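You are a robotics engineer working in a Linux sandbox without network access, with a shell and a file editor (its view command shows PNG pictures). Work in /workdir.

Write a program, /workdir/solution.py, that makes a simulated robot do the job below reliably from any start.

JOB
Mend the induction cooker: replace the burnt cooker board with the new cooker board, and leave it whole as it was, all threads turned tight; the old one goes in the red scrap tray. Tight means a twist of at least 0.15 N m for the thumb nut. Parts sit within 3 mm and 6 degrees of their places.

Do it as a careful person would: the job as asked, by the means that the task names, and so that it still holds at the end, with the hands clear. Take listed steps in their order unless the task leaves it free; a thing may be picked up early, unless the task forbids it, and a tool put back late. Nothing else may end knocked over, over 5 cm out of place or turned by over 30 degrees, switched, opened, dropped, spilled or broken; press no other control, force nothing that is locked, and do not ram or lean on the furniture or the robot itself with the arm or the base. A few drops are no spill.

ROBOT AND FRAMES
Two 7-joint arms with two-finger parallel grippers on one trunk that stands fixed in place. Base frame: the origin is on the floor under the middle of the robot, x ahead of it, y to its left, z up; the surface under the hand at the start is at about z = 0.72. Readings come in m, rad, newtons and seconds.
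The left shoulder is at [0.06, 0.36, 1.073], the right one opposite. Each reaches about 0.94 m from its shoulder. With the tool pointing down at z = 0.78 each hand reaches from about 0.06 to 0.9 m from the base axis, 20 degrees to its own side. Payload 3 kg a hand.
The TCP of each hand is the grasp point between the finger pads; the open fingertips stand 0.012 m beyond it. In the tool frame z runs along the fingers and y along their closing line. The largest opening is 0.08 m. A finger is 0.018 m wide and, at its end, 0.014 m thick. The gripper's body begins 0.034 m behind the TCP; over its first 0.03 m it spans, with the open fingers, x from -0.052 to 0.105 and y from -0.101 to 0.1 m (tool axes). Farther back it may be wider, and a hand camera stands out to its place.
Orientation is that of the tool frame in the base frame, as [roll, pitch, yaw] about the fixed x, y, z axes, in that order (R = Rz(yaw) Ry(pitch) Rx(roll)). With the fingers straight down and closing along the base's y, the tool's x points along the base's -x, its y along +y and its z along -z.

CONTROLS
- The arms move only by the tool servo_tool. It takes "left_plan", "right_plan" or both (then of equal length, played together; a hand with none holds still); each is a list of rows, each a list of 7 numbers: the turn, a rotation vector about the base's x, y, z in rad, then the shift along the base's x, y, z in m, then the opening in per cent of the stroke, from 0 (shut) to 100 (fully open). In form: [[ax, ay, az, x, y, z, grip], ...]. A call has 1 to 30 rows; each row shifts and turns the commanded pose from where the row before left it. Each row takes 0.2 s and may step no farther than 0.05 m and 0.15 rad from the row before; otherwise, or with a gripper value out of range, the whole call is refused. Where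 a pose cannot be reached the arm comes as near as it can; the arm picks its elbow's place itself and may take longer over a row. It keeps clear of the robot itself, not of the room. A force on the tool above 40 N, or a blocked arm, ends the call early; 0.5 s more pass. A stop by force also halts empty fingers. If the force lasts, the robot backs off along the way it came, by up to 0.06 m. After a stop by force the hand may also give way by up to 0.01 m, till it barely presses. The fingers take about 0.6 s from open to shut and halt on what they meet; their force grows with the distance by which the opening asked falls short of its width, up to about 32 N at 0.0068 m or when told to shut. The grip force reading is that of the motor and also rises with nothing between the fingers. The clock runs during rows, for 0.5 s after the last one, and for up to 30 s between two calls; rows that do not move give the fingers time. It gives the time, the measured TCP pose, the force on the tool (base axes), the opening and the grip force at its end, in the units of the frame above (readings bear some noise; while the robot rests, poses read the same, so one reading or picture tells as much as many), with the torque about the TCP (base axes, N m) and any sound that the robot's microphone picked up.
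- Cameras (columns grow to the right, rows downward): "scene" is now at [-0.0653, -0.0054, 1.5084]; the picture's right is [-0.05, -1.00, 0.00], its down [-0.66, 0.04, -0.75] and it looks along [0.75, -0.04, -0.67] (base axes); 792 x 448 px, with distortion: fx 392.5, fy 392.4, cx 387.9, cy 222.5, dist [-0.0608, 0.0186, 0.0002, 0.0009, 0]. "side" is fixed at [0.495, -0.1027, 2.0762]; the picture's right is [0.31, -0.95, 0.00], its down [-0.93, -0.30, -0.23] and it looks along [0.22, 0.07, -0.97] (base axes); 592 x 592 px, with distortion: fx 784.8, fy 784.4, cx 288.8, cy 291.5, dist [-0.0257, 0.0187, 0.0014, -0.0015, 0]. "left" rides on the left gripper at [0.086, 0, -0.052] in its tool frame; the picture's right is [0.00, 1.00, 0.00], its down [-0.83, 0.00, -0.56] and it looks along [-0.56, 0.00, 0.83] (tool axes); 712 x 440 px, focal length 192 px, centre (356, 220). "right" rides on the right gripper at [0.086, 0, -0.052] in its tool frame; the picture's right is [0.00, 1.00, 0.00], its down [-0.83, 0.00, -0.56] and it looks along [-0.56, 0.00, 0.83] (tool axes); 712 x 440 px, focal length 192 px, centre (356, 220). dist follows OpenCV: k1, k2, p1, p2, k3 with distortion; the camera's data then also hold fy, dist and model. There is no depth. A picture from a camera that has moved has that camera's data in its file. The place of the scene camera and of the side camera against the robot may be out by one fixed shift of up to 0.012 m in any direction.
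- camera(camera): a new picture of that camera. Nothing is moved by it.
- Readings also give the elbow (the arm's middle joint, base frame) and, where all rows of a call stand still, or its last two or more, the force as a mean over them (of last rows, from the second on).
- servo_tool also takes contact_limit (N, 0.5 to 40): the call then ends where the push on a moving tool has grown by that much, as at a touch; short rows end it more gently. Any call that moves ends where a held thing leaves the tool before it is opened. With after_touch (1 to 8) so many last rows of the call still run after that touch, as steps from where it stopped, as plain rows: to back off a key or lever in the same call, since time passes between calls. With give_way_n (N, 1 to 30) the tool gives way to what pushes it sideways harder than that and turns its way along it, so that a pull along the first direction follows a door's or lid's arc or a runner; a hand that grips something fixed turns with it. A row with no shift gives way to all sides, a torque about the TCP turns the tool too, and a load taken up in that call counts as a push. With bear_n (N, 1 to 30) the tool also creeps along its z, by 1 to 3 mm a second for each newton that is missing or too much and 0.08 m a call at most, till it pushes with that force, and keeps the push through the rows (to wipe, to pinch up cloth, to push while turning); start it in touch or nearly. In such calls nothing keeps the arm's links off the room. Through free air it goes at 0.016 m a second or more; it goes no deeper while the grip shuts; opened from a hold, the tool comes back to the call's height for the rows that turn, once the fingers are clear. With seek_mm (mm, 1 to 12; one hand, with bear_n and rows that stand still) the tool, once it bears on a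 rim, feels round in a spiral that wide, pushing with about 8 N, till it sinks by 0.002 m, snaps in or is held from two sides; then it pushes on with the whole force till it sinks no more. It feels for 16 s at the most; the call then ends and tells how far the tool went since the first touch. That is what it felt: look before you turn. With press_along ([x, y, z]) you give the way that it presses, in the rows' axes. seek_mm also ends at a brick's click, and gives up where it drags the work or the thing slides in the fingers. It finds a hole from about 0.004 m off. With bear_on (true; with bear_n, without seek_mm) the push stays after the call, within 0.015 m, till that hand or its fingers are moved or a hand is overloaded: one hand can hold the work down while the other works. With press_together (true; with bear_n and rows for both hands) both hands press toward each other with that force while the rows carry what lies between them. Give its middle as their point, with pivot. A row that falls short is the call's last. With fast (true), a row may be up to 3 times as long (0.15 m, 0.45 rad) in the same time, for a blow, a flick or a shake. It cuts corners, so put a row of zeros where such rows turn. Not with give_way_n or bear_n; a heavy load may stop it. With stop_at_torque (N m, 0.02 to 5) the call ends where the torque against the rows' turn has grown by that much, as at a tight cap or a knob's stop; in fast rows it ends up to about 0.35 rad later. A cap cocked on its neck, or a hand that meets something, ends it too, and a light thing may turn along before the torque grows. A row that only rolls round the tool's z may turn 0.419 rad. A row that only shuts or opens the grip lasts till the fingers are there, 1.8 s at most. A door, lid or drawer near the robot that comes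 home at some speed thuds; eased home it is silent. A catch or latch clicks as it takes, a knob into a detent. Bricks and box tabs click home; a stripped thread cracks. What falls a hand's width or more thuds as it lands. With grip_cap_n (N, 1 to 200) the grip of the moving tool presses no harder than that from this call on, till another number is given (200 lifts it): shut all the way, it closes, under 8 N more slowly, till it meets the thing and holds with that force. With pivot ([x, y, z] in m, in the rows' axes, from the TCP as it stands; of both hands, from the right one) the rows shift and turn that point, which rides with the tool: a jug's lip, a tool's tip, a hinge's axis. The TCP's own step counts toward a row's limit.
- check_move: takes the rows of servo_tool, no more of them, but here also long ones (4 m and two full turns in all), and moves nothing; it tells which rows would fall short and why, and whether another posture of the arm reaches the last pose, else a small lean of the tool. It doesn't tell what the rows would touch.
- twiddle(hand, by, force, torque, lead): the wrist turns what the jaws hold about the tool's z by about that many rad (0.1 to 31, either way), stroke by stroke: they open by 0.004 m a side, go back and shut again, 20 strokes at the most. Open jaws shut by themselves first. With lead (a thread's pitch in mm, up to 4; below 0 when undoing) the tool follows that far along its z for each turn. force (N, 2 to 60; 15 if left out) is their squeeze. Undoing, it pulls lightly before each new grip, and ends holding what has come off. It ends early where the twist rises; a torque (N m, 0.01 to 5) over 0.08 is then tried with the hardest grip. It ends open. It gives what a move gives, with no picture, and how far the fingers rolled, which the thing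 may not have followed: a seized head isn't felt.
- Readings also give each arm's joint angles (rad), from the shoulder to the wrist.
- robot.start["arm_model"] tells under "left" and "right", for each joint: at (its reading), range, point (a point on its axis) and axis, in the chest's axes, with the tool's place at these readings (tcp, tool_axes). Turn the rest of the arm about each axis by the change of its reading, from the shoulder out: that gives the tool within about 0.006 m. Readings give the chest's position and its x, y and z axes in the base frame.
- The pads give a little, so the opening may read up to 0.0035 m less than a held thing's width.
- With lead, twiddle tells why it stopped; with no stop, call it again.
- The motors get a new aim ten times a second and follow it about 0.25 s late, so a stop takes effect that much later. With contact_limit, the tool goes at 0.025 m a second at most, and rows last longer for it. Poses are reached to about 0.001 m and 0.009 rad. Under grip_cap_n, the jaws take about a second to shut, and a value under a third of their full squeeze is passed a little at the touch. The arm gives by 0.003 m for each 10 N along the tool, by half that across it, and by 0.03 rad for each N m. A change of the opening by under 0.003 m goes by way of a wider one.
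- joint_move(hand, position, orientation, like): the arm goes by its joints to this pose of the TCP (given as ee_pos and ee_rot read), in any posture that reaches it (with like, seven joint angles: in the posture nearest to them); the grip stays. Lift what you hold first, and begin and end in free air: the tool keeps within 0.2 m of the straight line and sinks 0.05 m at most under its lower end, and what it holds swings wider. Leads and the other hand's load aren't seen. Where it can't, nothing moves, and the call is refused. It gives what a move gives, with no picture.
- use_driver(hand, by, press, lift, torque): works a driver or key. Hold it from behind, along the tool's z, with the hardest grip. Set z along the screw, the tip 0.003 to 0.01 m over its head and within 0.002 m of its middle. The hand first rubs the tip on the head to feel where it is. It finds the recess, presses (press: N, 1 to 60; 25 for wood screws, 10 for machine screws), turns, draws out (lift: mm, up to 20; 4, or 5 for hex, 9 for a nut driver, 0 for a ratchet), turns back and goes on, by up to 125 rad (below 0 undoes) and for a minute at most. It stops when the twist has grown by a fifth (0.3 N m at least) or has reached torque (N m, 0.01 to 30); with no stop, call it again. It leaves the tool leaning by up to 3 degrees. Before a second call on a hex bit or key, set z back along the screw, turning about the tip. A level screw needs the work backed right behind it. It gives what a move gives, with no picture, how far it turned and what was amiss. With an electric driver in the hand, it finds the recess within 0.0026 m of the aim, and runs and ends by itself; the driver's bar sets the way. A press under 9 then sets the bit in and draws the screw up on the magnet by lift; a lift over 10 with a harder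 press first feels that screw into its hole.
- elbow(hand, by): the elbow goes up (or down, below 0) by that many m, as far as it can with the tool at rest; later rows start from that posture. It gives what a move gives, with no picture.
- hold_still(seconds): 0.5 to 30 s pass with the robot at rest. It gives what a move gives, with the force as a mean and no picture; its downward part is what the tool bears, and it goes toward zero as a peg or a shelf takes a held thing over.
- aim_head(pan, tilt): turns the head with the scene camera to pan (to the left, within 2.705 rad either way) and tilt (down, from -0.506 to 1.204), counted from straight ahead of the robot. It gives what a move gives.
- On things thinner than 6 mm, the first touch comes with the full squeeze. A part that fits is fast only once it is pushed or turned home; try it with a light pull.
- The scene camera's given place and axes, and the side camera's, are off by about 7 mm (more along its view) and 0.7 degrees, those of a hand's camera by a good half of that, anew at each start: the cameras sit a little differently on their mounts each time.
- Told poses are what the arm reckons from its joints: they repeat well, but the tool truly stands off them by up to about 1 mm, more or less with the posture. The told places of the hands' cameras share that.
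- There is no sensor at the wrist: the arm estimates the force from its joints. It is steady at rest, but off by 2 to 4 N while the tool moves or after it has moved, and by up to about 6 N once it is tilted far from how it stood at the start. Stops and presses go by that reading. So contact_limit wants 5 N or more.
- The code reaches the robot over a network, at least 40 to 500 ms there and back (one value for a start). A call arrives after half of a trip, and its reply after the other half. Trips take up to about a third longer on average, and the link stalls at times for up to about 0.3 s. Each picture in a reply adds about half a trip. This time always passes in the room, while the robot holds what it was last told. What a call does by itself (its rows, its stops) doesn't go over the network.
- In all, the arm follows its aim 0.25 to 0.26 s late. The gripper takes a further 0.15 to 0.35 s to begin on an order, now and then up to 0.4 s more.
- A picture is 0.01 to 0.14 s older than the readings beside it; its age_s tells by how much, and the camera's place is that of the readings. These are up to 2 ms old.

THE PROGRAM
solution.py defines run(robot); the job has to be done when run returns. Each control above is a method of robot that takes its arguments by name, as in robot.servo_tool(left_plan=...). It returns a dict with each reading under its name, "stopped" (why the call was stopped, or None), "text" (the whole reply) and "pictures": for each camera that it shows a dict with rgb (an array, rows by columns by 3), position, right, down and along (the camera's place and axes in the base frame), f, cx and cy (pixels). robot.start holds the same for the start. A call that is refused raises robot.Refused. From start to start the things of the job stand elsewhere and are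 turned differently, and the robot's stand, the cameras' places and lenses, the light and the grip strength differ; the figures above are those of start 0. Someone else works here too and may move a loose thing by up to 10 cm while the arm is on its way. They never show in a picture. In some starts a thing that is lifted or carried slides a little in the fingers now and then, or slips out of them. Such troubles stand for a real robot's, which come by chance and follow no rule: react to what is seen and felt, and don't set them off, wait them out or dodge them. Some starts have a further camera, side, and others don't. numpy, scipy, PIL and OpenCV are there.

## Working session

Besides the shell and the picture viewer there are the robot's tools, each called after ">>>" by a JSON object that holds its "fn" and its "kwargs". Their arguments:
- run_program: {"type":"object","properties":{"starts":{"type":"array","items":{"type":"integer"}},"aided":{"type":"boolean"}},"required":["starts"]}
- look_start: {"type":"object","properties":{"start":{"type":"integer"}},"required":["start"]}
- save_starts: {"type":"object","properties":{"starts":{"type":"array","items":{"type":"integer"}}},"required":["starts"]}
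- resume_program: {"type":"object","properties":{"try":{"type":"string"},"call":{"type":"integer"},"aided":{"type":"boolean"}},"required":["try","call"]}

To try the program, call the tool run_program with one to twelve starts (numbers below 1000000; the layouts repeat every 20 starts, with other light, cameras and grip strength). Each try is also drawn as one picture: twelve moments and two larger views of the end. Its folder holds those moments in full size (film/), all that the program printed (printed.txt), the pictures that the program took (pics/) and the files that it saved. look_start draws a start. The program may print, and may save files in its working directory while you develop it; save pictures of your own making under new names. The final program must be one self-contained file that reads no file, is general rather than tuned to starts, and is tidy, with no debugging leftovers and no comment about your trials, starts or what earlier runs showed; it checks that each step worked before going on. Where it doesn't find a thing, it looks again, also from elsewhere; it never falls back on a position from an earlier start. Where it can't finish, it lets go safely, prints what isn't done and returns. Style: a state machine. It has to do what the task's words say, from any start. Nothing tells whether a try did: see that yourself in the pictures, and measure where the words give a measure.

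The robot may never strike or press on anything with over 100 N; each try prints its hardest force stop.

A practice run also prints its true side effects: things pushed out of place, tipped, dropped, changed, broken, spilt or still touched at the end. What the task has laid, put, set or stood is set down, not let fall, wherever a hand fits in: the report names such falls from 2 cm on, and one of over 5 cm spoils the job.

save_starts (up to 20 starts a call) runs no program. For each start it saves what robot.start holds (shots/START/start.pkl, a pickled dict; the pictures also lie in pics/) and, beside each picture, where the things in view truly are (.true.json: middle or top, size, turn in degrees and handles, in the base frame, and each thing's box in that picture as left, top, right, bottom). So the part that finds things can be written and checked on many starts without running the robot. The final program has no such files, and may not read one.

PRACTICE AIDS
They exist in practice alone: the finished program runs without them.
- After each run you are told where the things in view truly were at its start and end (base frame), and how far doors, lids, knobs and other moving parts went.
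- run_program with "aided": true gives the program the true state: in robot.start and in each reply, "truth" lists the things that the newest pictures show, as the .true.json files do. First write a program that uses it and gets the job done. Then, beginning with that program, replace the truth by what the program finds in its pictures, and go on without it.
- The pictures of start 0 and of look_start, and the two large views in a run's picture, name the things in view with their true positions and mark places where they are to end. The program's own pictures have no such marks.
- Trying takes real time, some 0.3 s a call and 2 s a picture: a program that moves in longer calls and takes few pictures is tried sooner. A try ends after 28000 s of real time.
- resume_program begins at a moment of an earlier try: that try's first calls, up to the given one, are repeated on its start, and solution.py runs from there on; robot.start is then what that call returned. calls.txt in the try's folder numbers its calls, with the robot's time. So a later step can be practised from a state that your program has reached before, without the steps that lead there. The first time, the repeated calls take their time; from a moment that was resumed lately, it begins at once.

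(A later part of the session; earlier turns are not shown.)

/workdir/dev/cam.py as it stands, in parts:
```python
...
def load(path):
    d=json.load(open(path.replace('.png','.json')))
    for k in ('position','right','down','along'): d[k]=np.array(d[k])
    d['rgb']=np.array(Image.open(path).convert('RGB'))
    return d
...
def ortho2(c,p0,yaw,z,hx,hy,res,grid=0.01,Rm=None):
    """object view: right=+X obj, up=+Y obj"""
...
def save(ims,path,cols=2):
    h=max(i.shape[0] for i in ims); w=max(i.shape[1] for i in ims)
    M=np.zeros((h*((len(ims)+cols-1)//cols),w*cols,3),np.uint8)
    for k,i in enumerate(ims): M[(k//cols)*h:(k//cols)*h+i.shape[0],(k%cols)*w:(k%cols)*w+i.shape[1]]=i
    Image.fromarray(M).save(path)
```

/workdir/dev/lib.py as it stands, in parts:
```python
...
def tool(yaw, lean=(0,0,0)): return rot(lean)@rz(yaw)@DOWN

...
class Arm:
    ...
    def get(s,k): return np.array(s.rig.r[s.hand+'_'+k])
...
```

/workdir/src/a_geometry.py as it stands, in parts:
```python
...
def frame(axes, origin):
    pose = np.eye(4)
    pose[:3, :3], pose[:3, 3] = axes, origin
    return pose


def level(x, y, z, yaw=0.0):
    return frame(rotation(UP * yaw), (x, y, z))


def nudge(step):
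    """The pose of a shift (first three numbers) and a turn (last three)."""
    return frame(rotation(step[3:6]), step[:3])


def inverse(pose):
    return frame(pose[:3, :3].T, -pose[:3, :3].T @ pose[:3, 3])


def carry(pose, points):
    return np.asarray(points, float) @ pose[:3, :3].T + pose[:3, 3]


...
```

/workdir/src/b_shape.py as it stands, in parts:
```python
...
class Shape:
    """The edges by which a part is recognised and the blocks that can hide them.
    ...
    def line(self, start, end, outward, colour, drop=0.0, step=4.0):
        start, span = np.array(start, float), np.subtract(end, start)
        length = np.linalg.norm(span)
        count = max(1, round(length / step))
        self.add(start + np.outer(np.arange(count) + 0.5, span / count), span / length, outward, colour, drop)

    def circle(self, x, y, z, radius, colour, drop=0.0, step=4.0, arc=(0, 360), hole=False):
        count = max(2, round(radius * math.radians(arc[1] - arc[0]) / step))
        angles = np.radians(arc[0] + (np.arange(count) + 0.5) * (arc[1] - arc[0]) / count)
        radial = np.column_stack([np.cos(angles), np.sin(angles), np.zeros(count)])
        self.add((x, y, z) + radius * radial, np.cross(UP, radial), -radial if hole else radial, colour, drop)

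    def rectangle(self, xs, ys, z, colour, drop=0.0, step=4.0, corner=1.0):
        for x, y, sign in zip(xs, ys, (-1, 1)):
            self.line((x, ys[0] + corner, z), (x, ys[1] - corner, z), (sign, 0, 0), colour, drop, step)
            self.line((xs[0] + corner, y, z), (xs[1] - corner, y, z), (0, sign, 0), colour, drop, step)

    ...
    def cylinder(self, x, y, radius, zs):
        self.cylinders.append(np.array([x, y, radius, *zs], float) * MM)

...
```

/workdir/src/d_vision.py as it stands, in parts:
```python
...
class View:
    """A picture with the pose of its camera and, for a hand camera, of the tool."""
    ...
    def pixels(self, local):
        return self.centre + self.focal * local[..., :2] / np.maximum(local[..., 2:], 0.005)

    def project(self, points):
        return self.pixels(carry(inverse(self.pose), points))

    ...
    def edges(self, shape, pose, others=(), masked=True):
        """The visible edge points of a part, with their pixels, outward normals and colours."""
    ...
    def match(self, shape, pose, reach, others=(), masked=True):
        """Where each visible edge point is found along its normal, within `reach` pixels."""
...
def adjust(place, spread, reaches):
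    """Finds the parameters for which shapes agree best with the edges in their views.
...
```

View /workdir/dev/a.png

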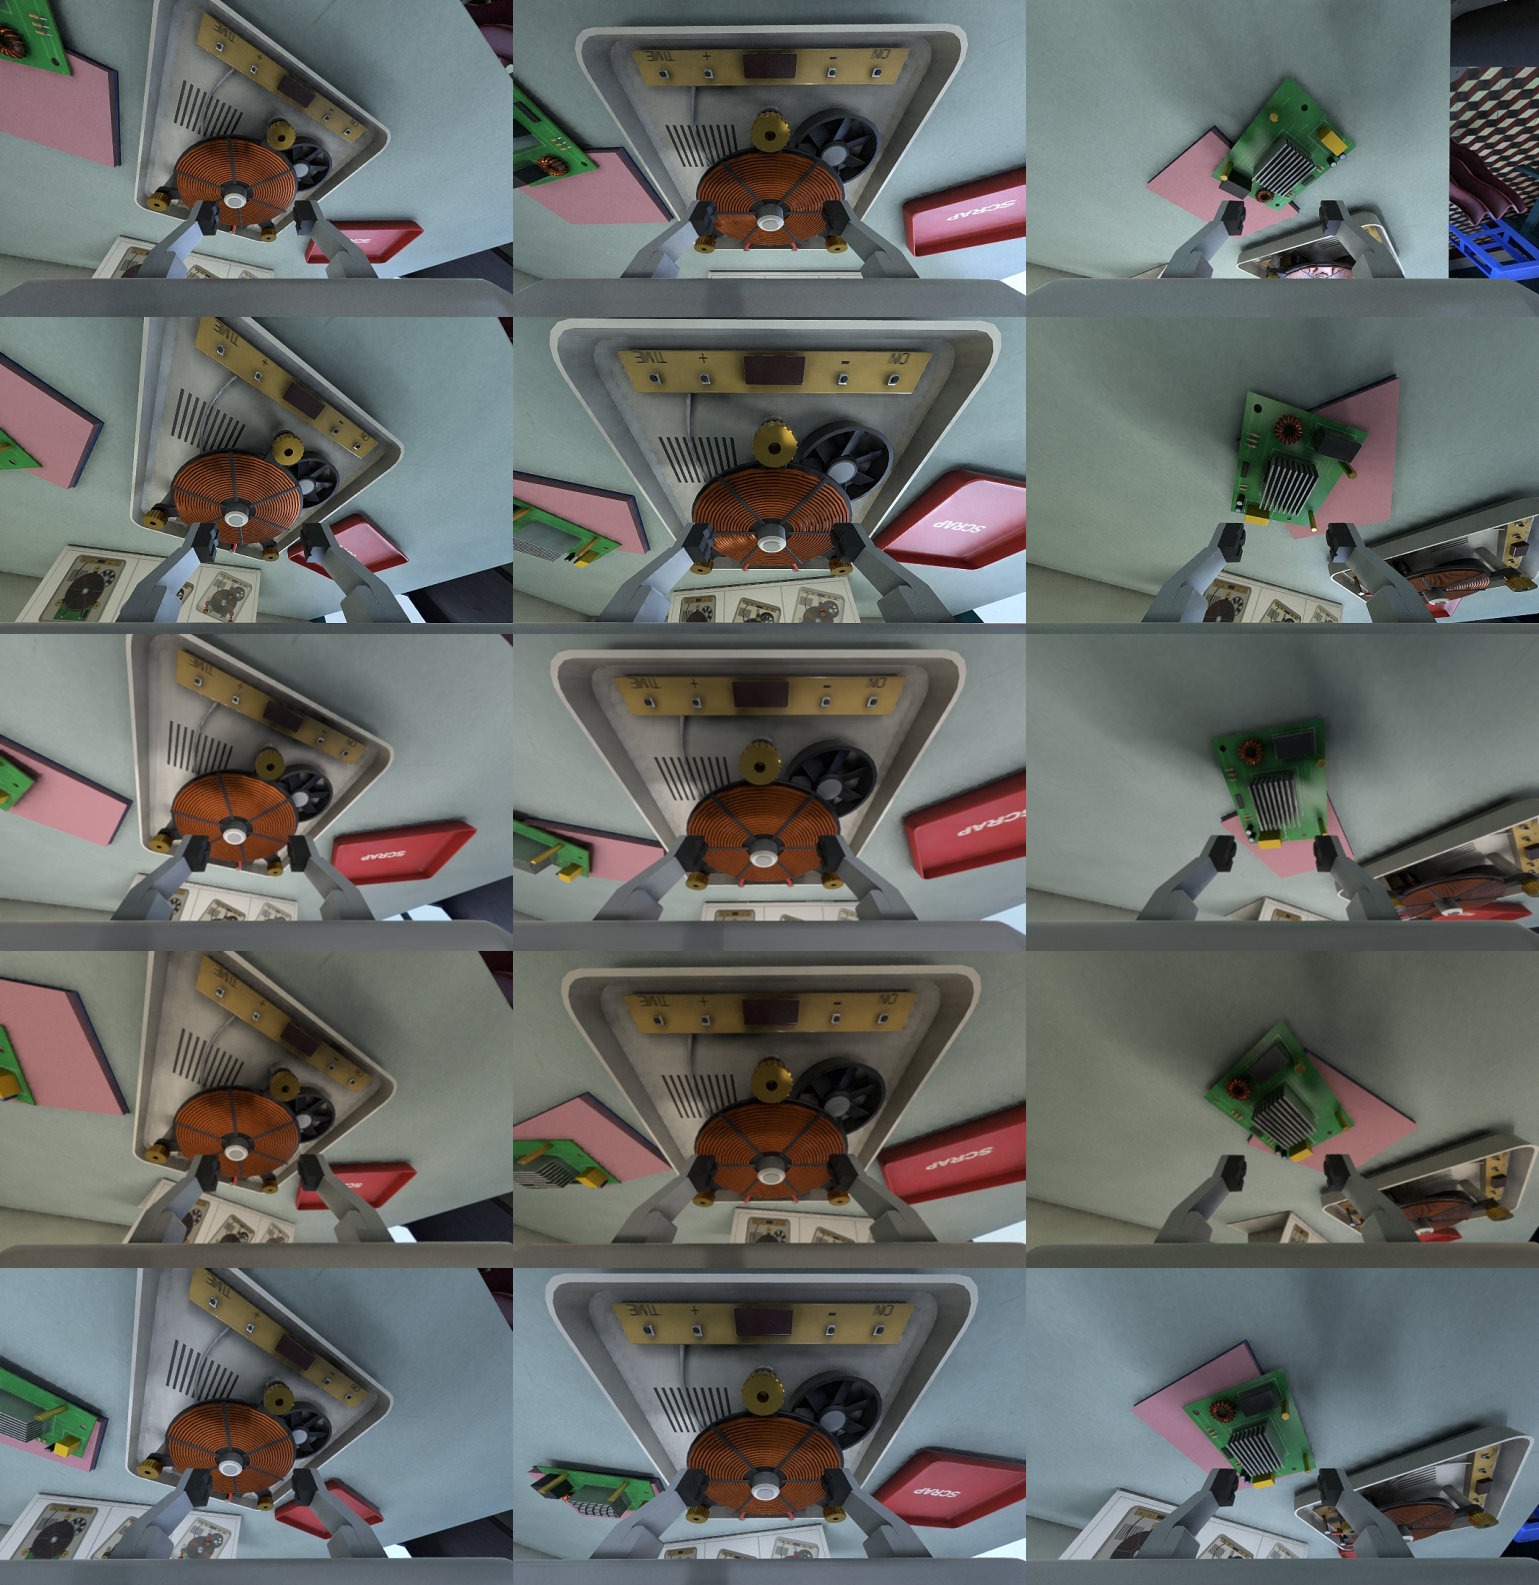

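```bash
cd /workdir; cat > dev/t.py <<'E'
import sys; sys.path.insert(0,'dev')
from cam import *
import pickle
c=load('runs/007_start0/pics/168_left.png'); 
L=pickle.load(open(f'runs/011_start4/log.pkl','rb')); b=L[10]['pic']
L=pickle.load(open(f'runs/011_start0/log.pkl','rb')); b0=L[10]['pic']
d=load('runs/007_start0/pics/191_left.png')
save([ortho2(d,(0.602,0.290),np.radians(-90.3),0.728,0.115,0.115,0.0003),ortho2(c,(0.678,0.009),np.radians(-90.3),0.766,0.115,0.115,0.0003),
 ortho2(b,(0.816,-0.296),np.radians(33),0.732,0.08,0.065,0.00021),ortho2(b0,(0.811,-0.274),np.radians(-146),0.732,0.08,0.065,0.00021)],'dev/a.png')
E
python dev/t.py
```

```text
(no output)
```

View /workdir/dev/a.png

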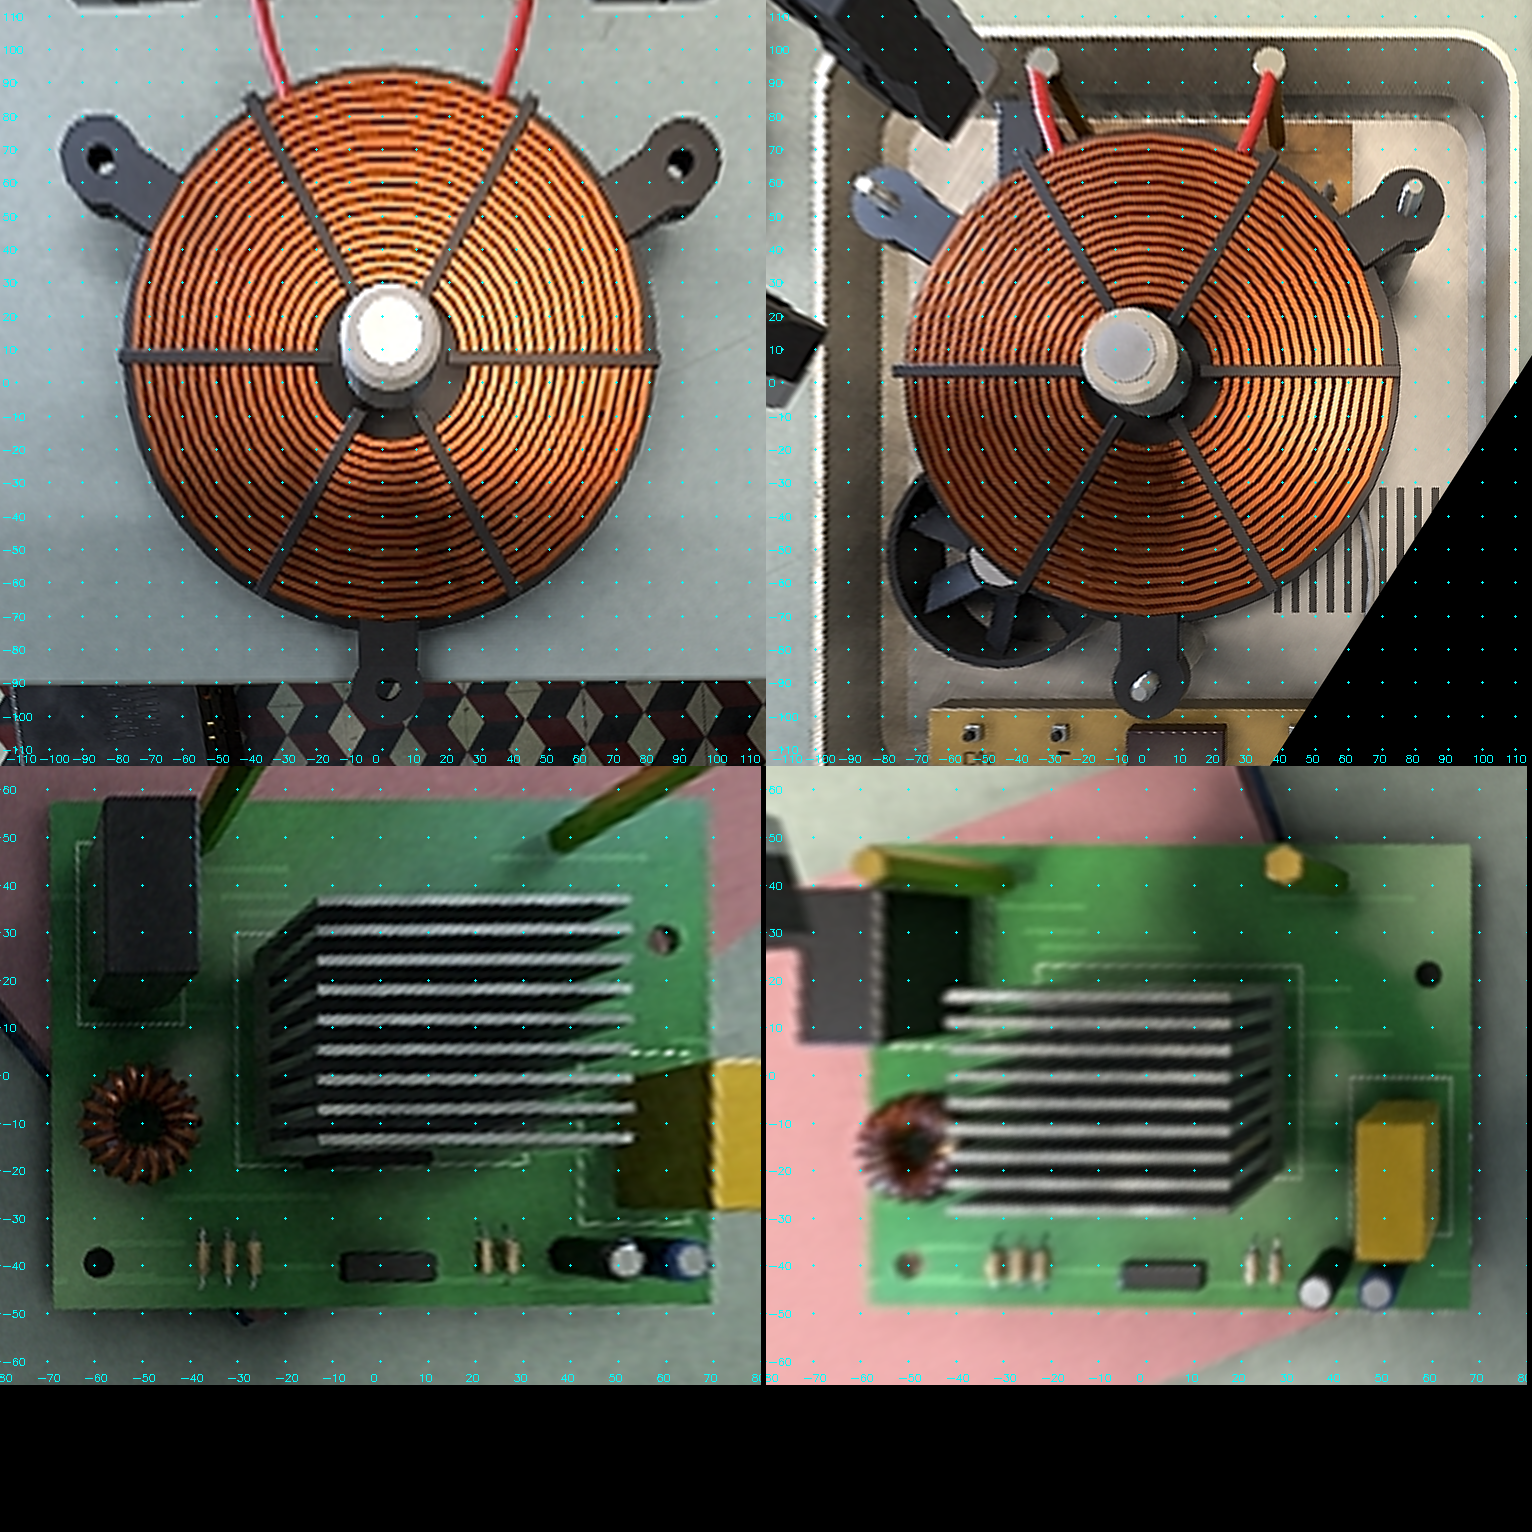

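```bash
cd /workdir; cat > dev/pm.py <<'E'
# parametric models for fitting dimensions
import pickle, json, sys, glob
sys.path.insert(0,'/workdir/dev')
for f in ('a_geometry','b_shape','d_vision'): exec(open(f'/workdir/src/{f}.py').read())
from PIL import Image
import cam as C
K=frame(Rotation.from_matrix(np.array([[0,1,0],[-0.827,0,-0.562],[-0.562,0,0.827]]).T).as_matrix(),(0.0863,0,-0.0517))
D=dict(hx=135,hy=120,cr=16,rz=30,wall=3,fx=-44,fy=64,fr=40,fz=18,fz0=3,hr=11,hz=20,v0=-68,v1=-18,vy=-36,vp=7,vw=1.5,vz=3,
 s0=-126,s1=-102,sy=90,sz=13,d0=-121,d1=-107,dy=17,dz=18,
 cx=10,wr=71,wz=8,sw=1.6,spz=9,dr=76,dz0=0,dz1=4,lr=12,lz=6,lz0=0,lw=9,kr=12.5,kz=21,ax=63,ay=79,bx=-82,lh=3.3,
 nr=10.7,nz=14.5,nz0=5,nh=2.7,
 px=9,pt=12,pb=-9,pw=9,pi=0,
 Bx=50,By=65,Bz=1.6,fp=4.8,fw=0.8,fl=26,Fz=21,Fx=0,h1x=21,h1y=-56,h2x=-41,h2y=56,Hr=3,y0=-31,y1=-5,yy0=-57,yy1=-43,yz=17,k0=10,k1=36,ky0=43,ky1=57,Kz=17)
try: D.update(json.load(open('/workdir/dev/dims.json')))
except FileNotFoundError: pass
class O: 
    def __init__(s,d): s.__dict__.update(d)
def hand_blocks(opening):
    out=[[(x,y,z) for x in (-50,25) for y in (-100,100) for z in (-60,-37.5)]]
    h=opening/2/MM
    for s in (-1,1):
        out.append([(x,s*(h+y),z) for x in (-9,9) for y in (0,14) for z in (-10,12)])
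        out.append([(x,s*(h+y),z) for x in (-10,10) for y,z in ((8,-9),(15,-9),(14,-38),(36,-38),(33,-27))])
    return [np.array(o)*MM for o in out]
def cooker(D):
    d=O(D); s=Shape()
    for inset,flip in ((0,1),(d.wall,-1)):
        hx,hy=d.hx-inset,d.hy-inset
        for k in (-1,1):
            s.line((k*hx,-100,d.rz),(k*hx,100,d.rz),(k*flip,0,0),BRIGHT,step=8)
            s.line((-115,k*hy,d.rz),(115,k*hy,d.rz),(0,k*flip,0),BRIGHT,step=8)
    for k in (-1,1):
        s.box(sorted((k*132.4,k*134.6)),(-110,110),(0,29.5)); s.box((-125,125),sorted((k*117.4,k*119.6)),(0,29.5))
    s.circle(d.fx,d.fy,d.fz,d.fr,DARK,d.fz-d.fz0,step=5); s.cylinder(d.fx,d.fy,d.fr-1,(3,d.fz-1))
    s.circle(d.fx,d.fy,d.hz,d.hr,BRIGHT)
    for k in range(10):
        y=d.vy-k*d.vp
        s.line((d.v0,y-.5,d.vz),(d.v0,y+.5,d.vz),(-1,0,0),DARK); s.line((d.v1,y-.5,d.vz),(d.v1,y+.5,d.vz),(1,0,0),DARK)
        for j in (-1,1): s.line((-66,y+j*d.vw,d.vz),(-20,y+j*d.vw,d.vz),(0,j,0),DARK,step=16)
    s.rectangle((d.s0,d.s1),(-d.sy,d.sy),d.sz,YELLOW,step=8)
    s.rectangle((d.d0,d.d1),(-d.dy,d.dy),d.dz,DARK,d.dz-d.sz); s.box((d.d0+.5,d.d1-.5),(.5-d.dy,d.dy-.5),(3,d.dz-.5))
    for x,y in ((63,79),(63,-79),(-82,0)): s.cylinder(x,y,7,(0,38))
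    return s
def coil(D):
    d=O(D); s=Shape(); COP=np.array([1,0,-1.])
    s.circle(0,0,d.wz,d.wr,COP,step=6)
    for a in np.radians(range(30,360,60)):
        u=np.array([math.cos(a),math.sin(a),0]); v=np.cross(UP,u)
        for j in (-1,1): s.line(u*24+v*j*d.sw+UP*d.spz,u*68+v*j*d.sw+UP*d.spz,v*j,-COP,d.spz-d.wz,step=6)
    for x,y in ((d.ax-d.cx,d.ay),(d.ax-d.cx,-d.ay),(d.bx-d.cx,0)):
        a=math.atan2(y,x); u=np.array([math.cos(a),math.sin(a),0]); v=np.cross(UP,u); a=math.degrees(a)
        s.circle(x,y,d.lz,d.lr,DARK,d.lz-d.lz0,step=2.5,arc=(a-120,a+120)); s.cylinder(x,y,11.3,(0.5,5.5))
        for j in (-1,1): s.line(u*77+v*j*d.lw+UP*d.lz,u*83+v*j*d.lw+UP*d.lz,v*j,DARK,d.lz-d.lz0,step=3)
    s.circle(0,0,d.dz1,d.dr,DARK,d.dz1-d.dz0,step=8)
    s.cylinder(0,0,74,(0,4)); s.cylinder(0,0,70,(0,7));s.cylinder(0,0,13,(0,21))
    return s
def nut(D):
    d=O(D); s=Shape()
    s.circle(0,0,d.nz,d.nr,YELLOW,d.nz-d.nz0,step=2.5); s.circle(0,0,d.nz,d.nh,DARK,step=1.0); s.cylinder(0,0,10,(5.5,14))
    return s
def pad(D,side):
    d=O(D); s=Shape()
    s.line((d.px,side*2,d.pt),(d.px,side*8,d.pt),(1,0,1),DARK,step=1)
    s.line((-d.px,side*1.5,d.pb),(-d.px,side*7.5,d.pb),(-1,0,-1),DARK,step=1)
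    s.line((d.px,side*d.pw,-7),(d.px,side*d.pw,10),(0,side,0),DARK,step=2)
    for a,b in ((-8,-4),(5,9)): s.line((-d.px,side*d.pi,a),(-d.px,side*d.pi,b),(0,-side,0),DARK,step=2)
    for a,b in ((-8,-4),(4,8)): s.line((a,side*d.pi,d.pt),(b,side*d.pi,d.pt),(0,-side,0),DARK,step=2)
    return s
def board(D,col=GREEN):
    d=O(D); s=Shape()
    s.rectangle((-d.Bx,d.Bx),(-d.By,d.By),d.Bz,col,step=4,corner=2)
    for x,y in ((d.h1x,d.h1y),(d.h2x,d.h2y)): s.circle(x,y,d.Bz,d.Hr,col,step=2,hole=True)
    for k in range(-4,5):
        x=d.Fx+k*d.fp
        for j in (-1,1): s.line((x+j*d.fw,-24,d.Fz),(x+j*d.fw,24,d.Fz),(j,0,0),BRIGHT,step=16)
        for j in (-1,1): s.line((x-.3,j*d.fl,d.Fz),(x+.3,j*d.fl,d.Fz),(0,j,0),BRIGHT)
    s.box((-20,20),(-26,26),(0,d.Fz-.5))
    s.rectangle((d.y0,d.y1),(d.yy0,d.yy1),d.yz,np.array([1,0,-1.]),d.yz-d.Bz,step=3); s.box((d.y0+.5,d.y1-.5),(d.yy0+.5,d.yy1-.5),(0,d.yz-.5))
    s.rectangle((d.k0,d.k1),(d.ky0,d.ky1),d.Kz,-col,d.Kz-d.Bz,step=3); s.box((d.k0+.5,d.k1-.5),(d.ky0+.5,d.ky1-.5),(0,d.Kz-.5))
    for y in (-35,35): s.cylinder(41,y,3,(0,28))
    s.cylinder(-12,51,11,(0,9))
    for y in (-37,-48): s.cylinder(-40,y,3.5,(0,12))
    return s
def overlay(view,items,k=2,crop=None,reach=2):
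    im=cv2.resize(np.uint8(np.clip(view.rgb*1.3,0,255)),None,fx=k,fy=k,interpolation=cv2.INTER_CUBIC)
    cs,_=cv2.findContours(cv2.resize(view.clear,None,fx=k,fy=k,interpolation=cv2.INTER_NEAREST),cv2.RETR_LIST,cv2.CHAIN_APPROX_NONE); cv2.drawContours(im,cs,-1,(255,255,0),1)
    for shape,pose,others,masked in items:
        pts,found,normal,w=view.match(shape,pose,reach,others,masked)
        px=view.project(carry(pose,pts)); e=((px-found)*normal).sum(1)
        for p,ee,ww in zip(px,e,w):
            col=(0,255,0) if abs(ee)<0.6 and ww>.3 else (255,0,255) if ww>.3 else (255,0,0)
            cv2.circle(im,tuple(np.int32(((p+.5)*k-.5)*16)),16,col,-1,cv2.LINE_AA,4)
    if crop: im=im[crop[1]*k:crop[3]*k,crop[0]*k:crop[2]*k]
    return im
def logs(s,run='011'): return pickle.load(open(f'/workdir/runs/{run}_start{s}/log.pkl','rb'))
def tr(L,name):
    for e in L[::-1]:
        for t in e['truth']:
            if t['name']==name: return t
E
cat > dev/t.py <<'E'
exec(open('dev/pm.py').read())
L=logs(0); ims=[]
ck,co,nu=cooker(D),coil(D),nut(D); P=level(.745,.01,.72)
def parts(P):
    pc=P@level(D['cx']*MM,0,.038); pn=[P@level(x*MM,y*MM,.044) for x,y in ((63,79),(63,-79),(-82,0))]
    al=[(ck,P),(co,pc)]+[(nu,p) for p in pn]
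    return [(s,p,al[:i]+al[i+1:],True) for i,(s,p) in enumerate(al)]
V=[View(e['pic'],np.eye(4),K,e['w']) for e in L[:9]]
pads={s:pad(D,s) for s in (-1,1)}
def place(x):
    M=nudge(x[:6]); out=[]
    for v in V[4:]: out+=[(v,v.told@M,*p) for p in parts(P@nudge(x[6:12]))]
    return out
x,cnt=adjust(place,[.005]*3+[.01]*3+[0]*6,(10,8,6,4,3,2,2))
print((x*1e3).round(1),cnt.sum(0))
V=[View(e['pic'],nudge(x[:6]),K,e['w']) for e in L[:9]]
pp=lambda v:[(pads[s],v.tool@level(0,s*v.opening/2,0),(),False) for s in (-1,1)]
C.save([overlay(V[5],parts(P)+pp(V[5]),2),overlay(V[1],pp(V[1]),4,(180,240,536,440))],'dev/a.png',1)
E
python dev/t.py
```

```text
[-0.7  2.7 -1.9 -3.8 -2.8 -8.1  0.   0.   0.   0.   0.   0. ] [3311.         1628.80585366]
```

View /workdir/dev/a.png

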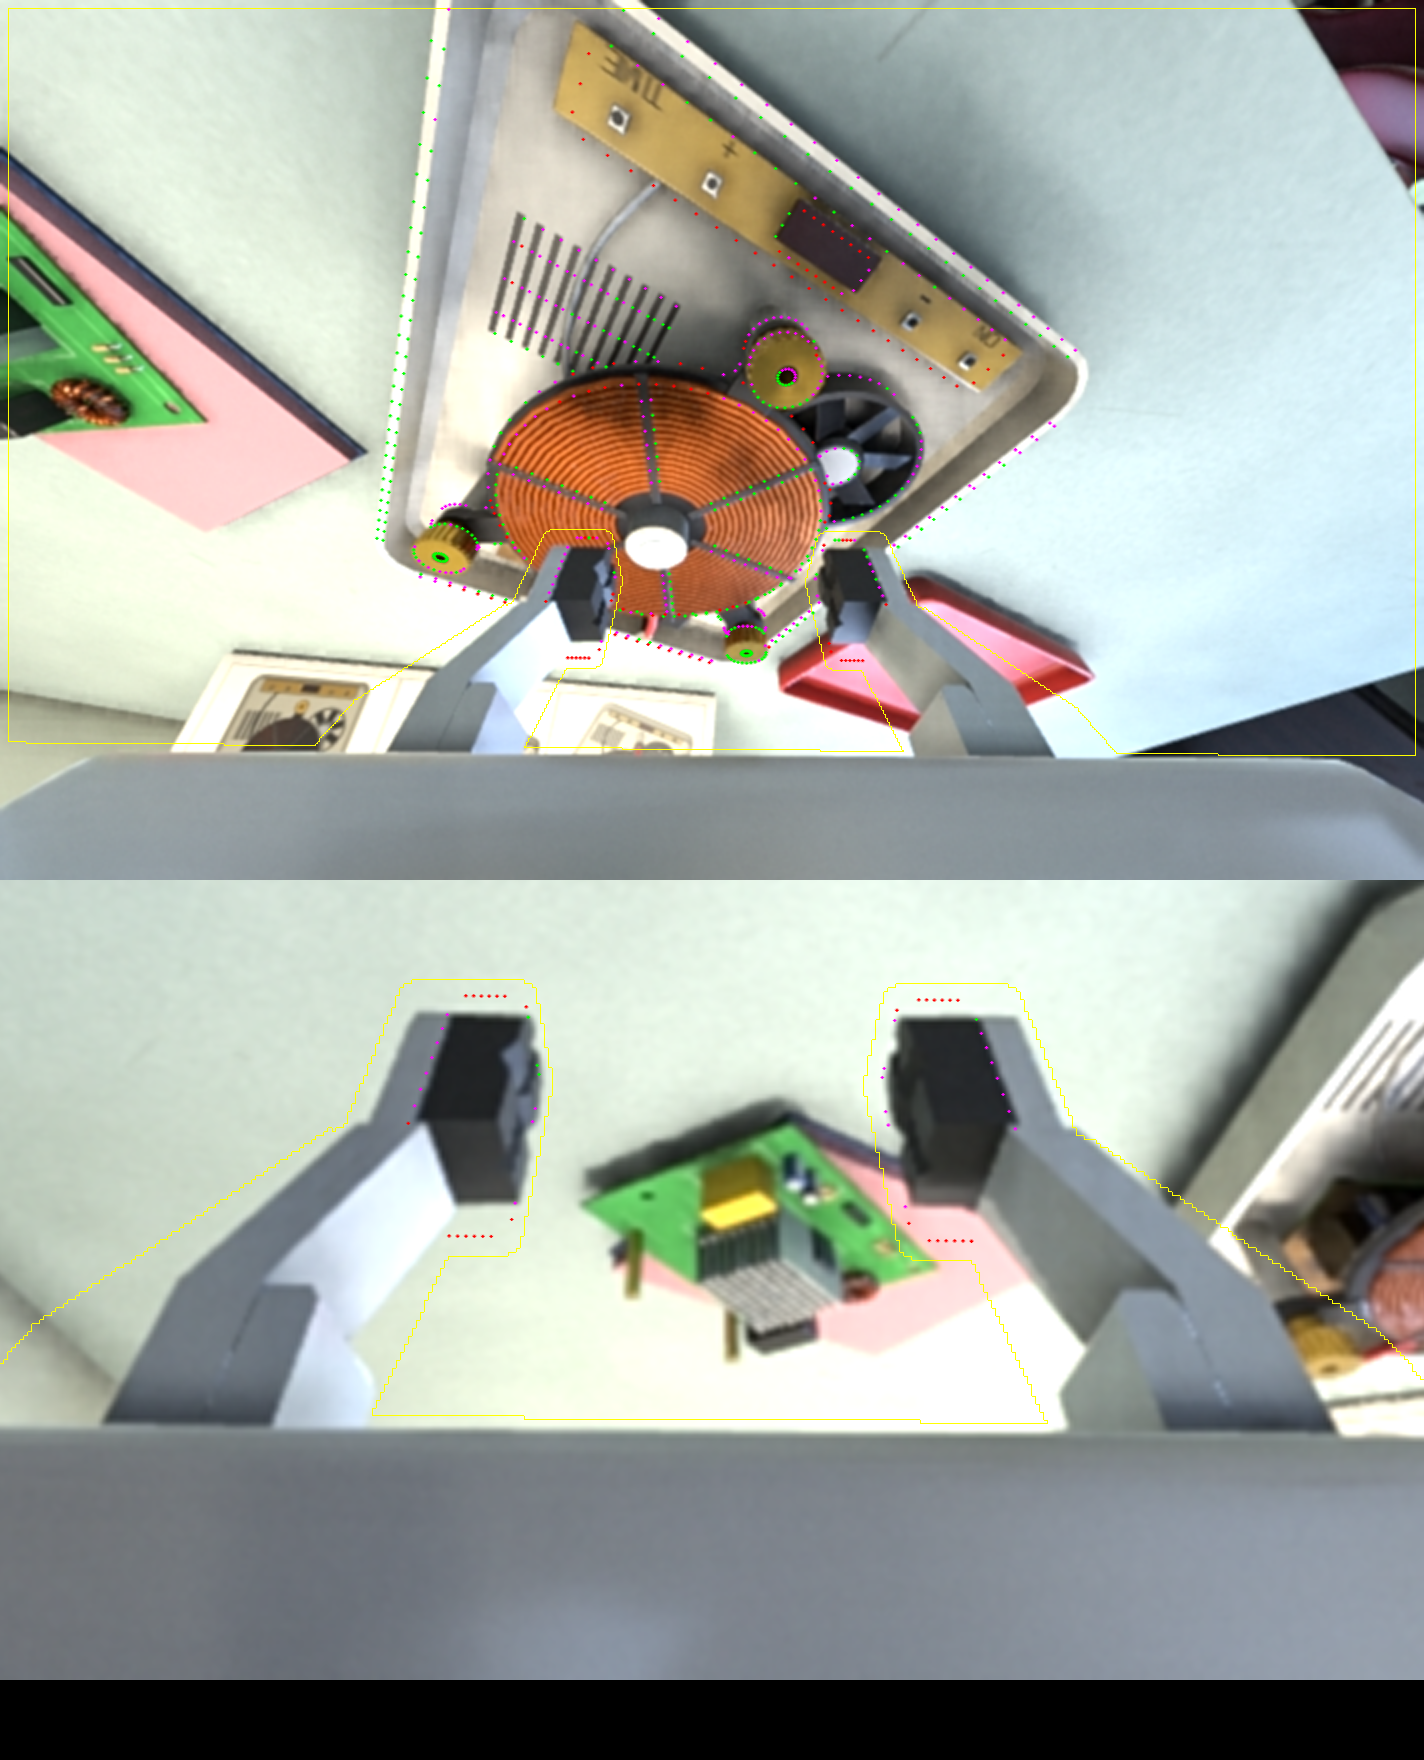

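```bash
cd /workdir; cat > dev/bundle.py <<'E'
exec(open('/workdir/dev/pm.py').read())
import scipy.sparse as sp, scipy.sparse.linalg as spl
from scipy.spatial import cKDTree
D0=dict(D)
if len(sys.argv)>1 and sys.argv[1]=='init': D.update(pt=9.5,pb=-7,px=8,pw=8.5,pi=0.5,s0=-126,s1=-103,sy=93,d0=-123,d1=-109,dy=18,vy=-37); D0=dict(D)
names=list(D); fixed=dict(rz=0.01,px=0.3,Bz=0.1,kr=.01,kz=.01,lh=.01,cr=.01)
def shapes(D): return dict(ck=cooker(D),co=coil(D),nu=nut(D),pl=pad(D,-1),pr=pad(D,1),bo=board(D))
nodes=[]; 
def node(sig): nodes.append([np.zeros(6),np.array(sig,float)+1e-7]); return len(nodes)-1
N=lambda i: nudge(nodes[i][0])
NONE=node([0]*6)
views=[] # (view, mount node, err node, items(D)->list)
def assembly(P,n,coil=True,nuts=True,cn=NONE):
    def f(D):
        out=[('ck',P,n,np.eye(4),NONE)]
        if coil: out.append(('co',P,n,level(D['cx']*MM,0,.038),cn))
        if nuts: out+=[('nu',P,n,level(x*MM,y*MM,.044),NONE) for x,y in ((D['ax'],D['ay']),(D['ax'],-D['ay']),(D['bx'],0))]
        return out
    return f
mounts={}
ERR=[.0004]*3+[.002]*3
for s in (0,1,4,6,7,9,10,12,15):
    L=logs(s); c=tr(L,'opened induction cooker')['centre']; b=tr(L,'new cooker board')
    n=node([.0003,.0003,0,0,0,.001]); bn=node([.003]*2+([.0002,.001,.001] if b['tilt']==0 else [.004,.1,.1])+[.02])
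    for h in ('left','right'): mounts[s,h]=node([.005]*3+[.01]*3)
    for e in L[:-1]:
        v=View(e['pic'],np.eye(4),K,e['w']); m=mounts[s,e['hand']]
        if e['tag']=='cooker': views.append((v,m,node(ERR),assembly(level(c[0],c[1],.72),n),s,'c'))
        if e['tag']=='pads': views.append((v,m,NONE,(lambda v:lambda D:[('pl' if k<0 else 'pr',v.tool@level(0,k*v.opening/2,0),NONE,np.eye(4),NONE) for k in (-1,1)])(v),s,'p'))
        if e['tag']=='thing' and e['hand']=='right' and b['tilt']==0:
            views.append((v,m,node(ERR),(lambda P,bn:lambda D:[('bo',P,bn,np.eye(4),NONE)])(level(b['centre'][0],b['centre'][1],.730,math.radians(b['yaw']+90)),bn),s,'b'))
n=node([.003,.003,0,0,0,.02]); cn=node([.001,.001,0,0,0,.01]); P=level(.668,.009,.72,-.005)
for k,w in ((165,.036),(168,.036),(170,.036),(172,.036),(174,.04)):
    views.append((View(C.load(f'/workdir/runs/007_start0/pics/{k}_left.png'),np.eye(4),K,w),mounts[0,'left'],node(ERR),assembly(P,n,True,False,cn),0,'n'))
n=node([.003,.003,0,0,0,.02])
for k in (223,225,227,229,234,236,238,240,242,244,246,249):
    h='left' if k<230 else 'right'
    views.append((View(C.load(f'/workdir/runs/007_start0/pics/{k}_{h}.png'),np.eye(4),K,.056 if k<230 else .036),mounts[0,h],node(ERR),assembly(P,n,False,False),0,'e'))
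def posed(it): return it[1]@N(it[2])@it[3]@N(it[4])
nd=len(names)
for itn,reach in enumerate((10,8,6,5,4,3,3,2,2,1.5,1.5,1.5)):
    S=shapes(D); Sd=[]
    for k in names:
        E=dict(D); E[k]+=1e-3; Sd.append((E,shapes(E)))
    trees={k:cKDTree(np.vstack([np.c_[s.edges[:,:3]],s.edges[:,3:6]])) for k,s in S.items()}
    allp=lambda s:np.vstack([s.edges[:,:3],s.edges[:,3:6]])
    H=np.zeros((nd+6*len(nodes),)*2); g=np.zeros(len(H)); stats={}
    for v,m,en,items,s,tag in views:
        if itn<2 and tag!='c' : continue
        camf=lambda: v.told@N(m)@N(en)
        v.pose=camf(); its=items(D); ps=[posed(i) for i in its]
        for j,it in enumerate(its):
            oth=[(S[o[0]],p) for i,(o,p) in enumerate(zip(its,ps)) if i!=j and tag!='p']
            pts,found,normal,w=v.match(S[it[0]],ps[j],reach if tag=='c' else reach+1*(itn<7),oth,tag!='p')
            if not len(pts): continue
            idx=trees[it[0]].query(pts)[1]
            res=lambda pts,P:((v.pixels(carry(inverse(camf())@P,pts))-found)*normal).sum(1)
            r=res(pts,ps[j]); cols=[];J=[]
            if itn>=2:
              for k,(E,Sk) in enumerate(Sd):
                q=allp(Sk[it[0]])
                if len(q)!=2*len(S[it[0]].edges): continue
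                Pk=posed(items(E)[j]) if names[k] in('cx','ax','ay','bx') else ps[j]
                if Pk is ps[j] and np.array_equal(q[idx],pts): continue
                cols.append(k); J.append((res(q[idx],Pk)-r)/1e-3)
            for nn in {m,en,it[2],it[4]}-{NONE}:
                for a in range(6):
                    nodes[nn][0][a]+=1e-6; cols.append(nd+6*nn+a); J.append((res(pts,posed(it))-r)/1e-6); nodes[nn][0][a]-=1e-6
            J=np.array(J).T; W=w/(1+(r/(0.35*reach))**2)**1.5/0.5**2
            H[np.ix_(cols,cols)]+=J.T@(J*W[:,None]); g[cols]+=J.T@(W*r)
            st=stats.setdefault(it[0],[0,0,0]); st[0]+=len(r); st[1]+=(w*(abs(r)<.9)).sum(); st[2]+=(w*(abs(r)<.9)*r*r).sum()
    sig=np.r_[[fixed.get(k,3.0) for k in names],np.concatenate([n[1] for n in nodes])]; cur=np.r_[[D[k]-D0[k] for k in names],np.concatenate([n[0] for n in nodes])]
    dx=-sig*np.linalg.solve(H*sig*sig[:,None]+np.eye(len(H)),(g+cur/sig**2)*sig)
    for k,d in zip(names,dx): D[k]+=d
    for i,n in enumerate(nodes): n[0]+=dx[nd+6*i:nd+6*i+6]
    if itn%4==3: print(reach,{k:(round(b/a,2),round((c/max(b,1))**.5,2)) for k,(a,b,c) in stats.items()},flush=True)
print(' '.join('%s=%.2f'%(k,D[k]) for k in names)); json.dump(D,open('/workdir/dev/dims.json','w'))
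E=np.array([nodes[v[2]][0] for v in views if v[5]=='c']); print('view err',(E.std(0)*1e3).round(2))
print({k:(nodes[m][0]*1e3).round(1).tolist() for k,m in mounts.items()})
pickle.dump({k:nodes[m][0] for k,m in mounts.items()},open('/workdir/dev/mounts.pkl','wb'))
ims=[]
for i in (5,1,9,25,-14,-3):
    v,m,en,items,s,tag=views[i]; its=items(D); S=shapes(D); ps=[posed(i) for i in its]
    ims.append(overlay(v,[(S[it[0]],ps[j],[(S[o[0]],p) for i,(o,p) in enumerate(zip(its,ps)) if i!=j and tag!='p'],tag!='p') for j,it in enumerate(its)],*((4,(256,240,456,440)) if tag=='p' else (2,(156,0,556,400)))))
C.save(ims[:4],'/workdir/dev/a.png',2); C.save(ims[4:],'/workdir/dev/b.png',2)
E
time python dev/bundle.py init
```

```text
5 {'pl': (np.float64(0.39), np.float64(0.46)), 'pr': (np.float64(0.36), np.float64(0.49)), 'ck': (np.float64(0.7), np.float64(0.38)), 'co': (np.float64(0.52), np.float64(0.46)), 'nu': (np.float64(0.69), np.float64(0.41)), 'bo': (np.float64(0.63), np.float64(0.42))}
2 {'pl': (np.float64(0.65), np.float64(0.33)), 'pr': (np.float64(0.67), np.float64(0.35)), 'ck': (np.float64(0.8), np.float64(0.3)), 'co': (np.float64(0.67), np.float64(0.39)), 'nu': (np.float64(0.81), np.float64(0.35)), 'bo': (np.float64(0.75), np.float64(0.27))}
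1.5 {'pl': (np.float64(0.65), np.float64(0.27)), 'pr': (np.float64(0.66), np.float64(0.28)), 'ck': (np.float64(0.82), np.float64(0.28)), 'co': (np.float64(0.67), np.float64(0.35)), 'nu': (np.float64(0.83), np.float64(0.35)), 'bo': (np.float64(0.76), np.float64(0.25))}
hx=135.35 hy=120.31 cr=16.00 rz=30.00 wall=3.20 fx=-45.10 fy=60.19 fr=40.22 fz=23.41 fz0=7.64 hr=11.11 hz=25.09 v0=-70.09 v1=-20.11 vy=-36.16 vp=7.01 vw=1.42 vz=7.09 s0=-126.01 s1=-104.41 sy=94.88 sz=15.53 d0=-122.85 d1=-109.48 dy=18.00 dz=21.23 cx=11.95 wr=72.81 wz=7.22 sw=1.72 spz=8.67 dr=76.83 dz0=1.10 dz1=3.98 lr=10.98 lz=6.23 lz0=0.91 lw=8.59 kr=12.50 kz=21.00 ax=63.29 ay=79.01 bx=-82.19 lh=3.30 nr=11.26 nz=15.03 nz0=5.34 nh=3.10 px=8.43 pt=9.51 pb=-5.94 pw=9.52 pi=0.04 Bx=50.44 By=65.63 Bz=1.62 fp=4.79 fw=1.12 fl=25.51 Fz=24.20 Fx=0.03 h1x=22.16 h1y=-56.43 h2x=-41.22 h2y=56.44 Hr=2.64 y0=-31.24 y1=-5.33 yy0=-58.71 yy1=-46.02 yz=17.79 k0=10.78 k1=38.61 ky0=43.26 ky1=56.70 Kz=22.79
view err [0.58 0.47 0.92 2.2  1.83 1.39]
{(0, 'left'): [1.4, -1.4, -1.1, 1.0, -2.3, 0.8], (0, 'right'): [-1.1, 2.6, -3.0, -3.5, -2.1, -5.1], (1, 'left'): [2.8, -1.4, -1.5, -4.7, -0.2, -7.5], (1, 'right'): [0.6, 1.0, -2.4, 2.9, -3.4, 2.9], (4, 'left'): [2.9, -1.3, -9.7, -2.8, 2.3, 1.1], (4, 'right'): [-2.2, 0.3, 5.0, 8.9, 3.6, -0.6], (6, 'left'): [-1.1, 1.2, 0.7, 0.9, -5.6, -1.1], (6, 'right'): [1.1, -2.6, 3.2, -7.7, 1.7, 1.0], (7, 'left'): [1.5, 1.8, 0.1, -0.3, -3.4, 3.8], (7, 'right'): [1.5, 1.5, 0.4, 6.0, 8.6, 1.8], (9, 'left'): [3.5, 0.3, -5.1, -6.0, 1.5, -0.5], (9, 'right'): [2.8, 1.6, -3.7, 1.2, 8.0, -0.9], (10, 'left'): [1.3, 0.1, -3.7, -0.2, 2.5, -2.3], (10, 'right'): [-1.3, -0.4, 2.9, -6.5, -1.9, 7.0], (12, 'left'): [1.5, 4.1, -4.1, -7.1, -4.4, -4.4], (12, 'right'): [0.5, 1.1, 0.9, -1.2, 7.1, -7.5], (15, 'left'): [-0.8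, 2.4, -6.9, -3.2, -1.0, 5.5], (15, 'right'): [2.0, 1.8, 0.7, 2.1, 1.8, -2.7]}
real	0m32.265s
user	0m54.286s
sys	0m0.739s
```

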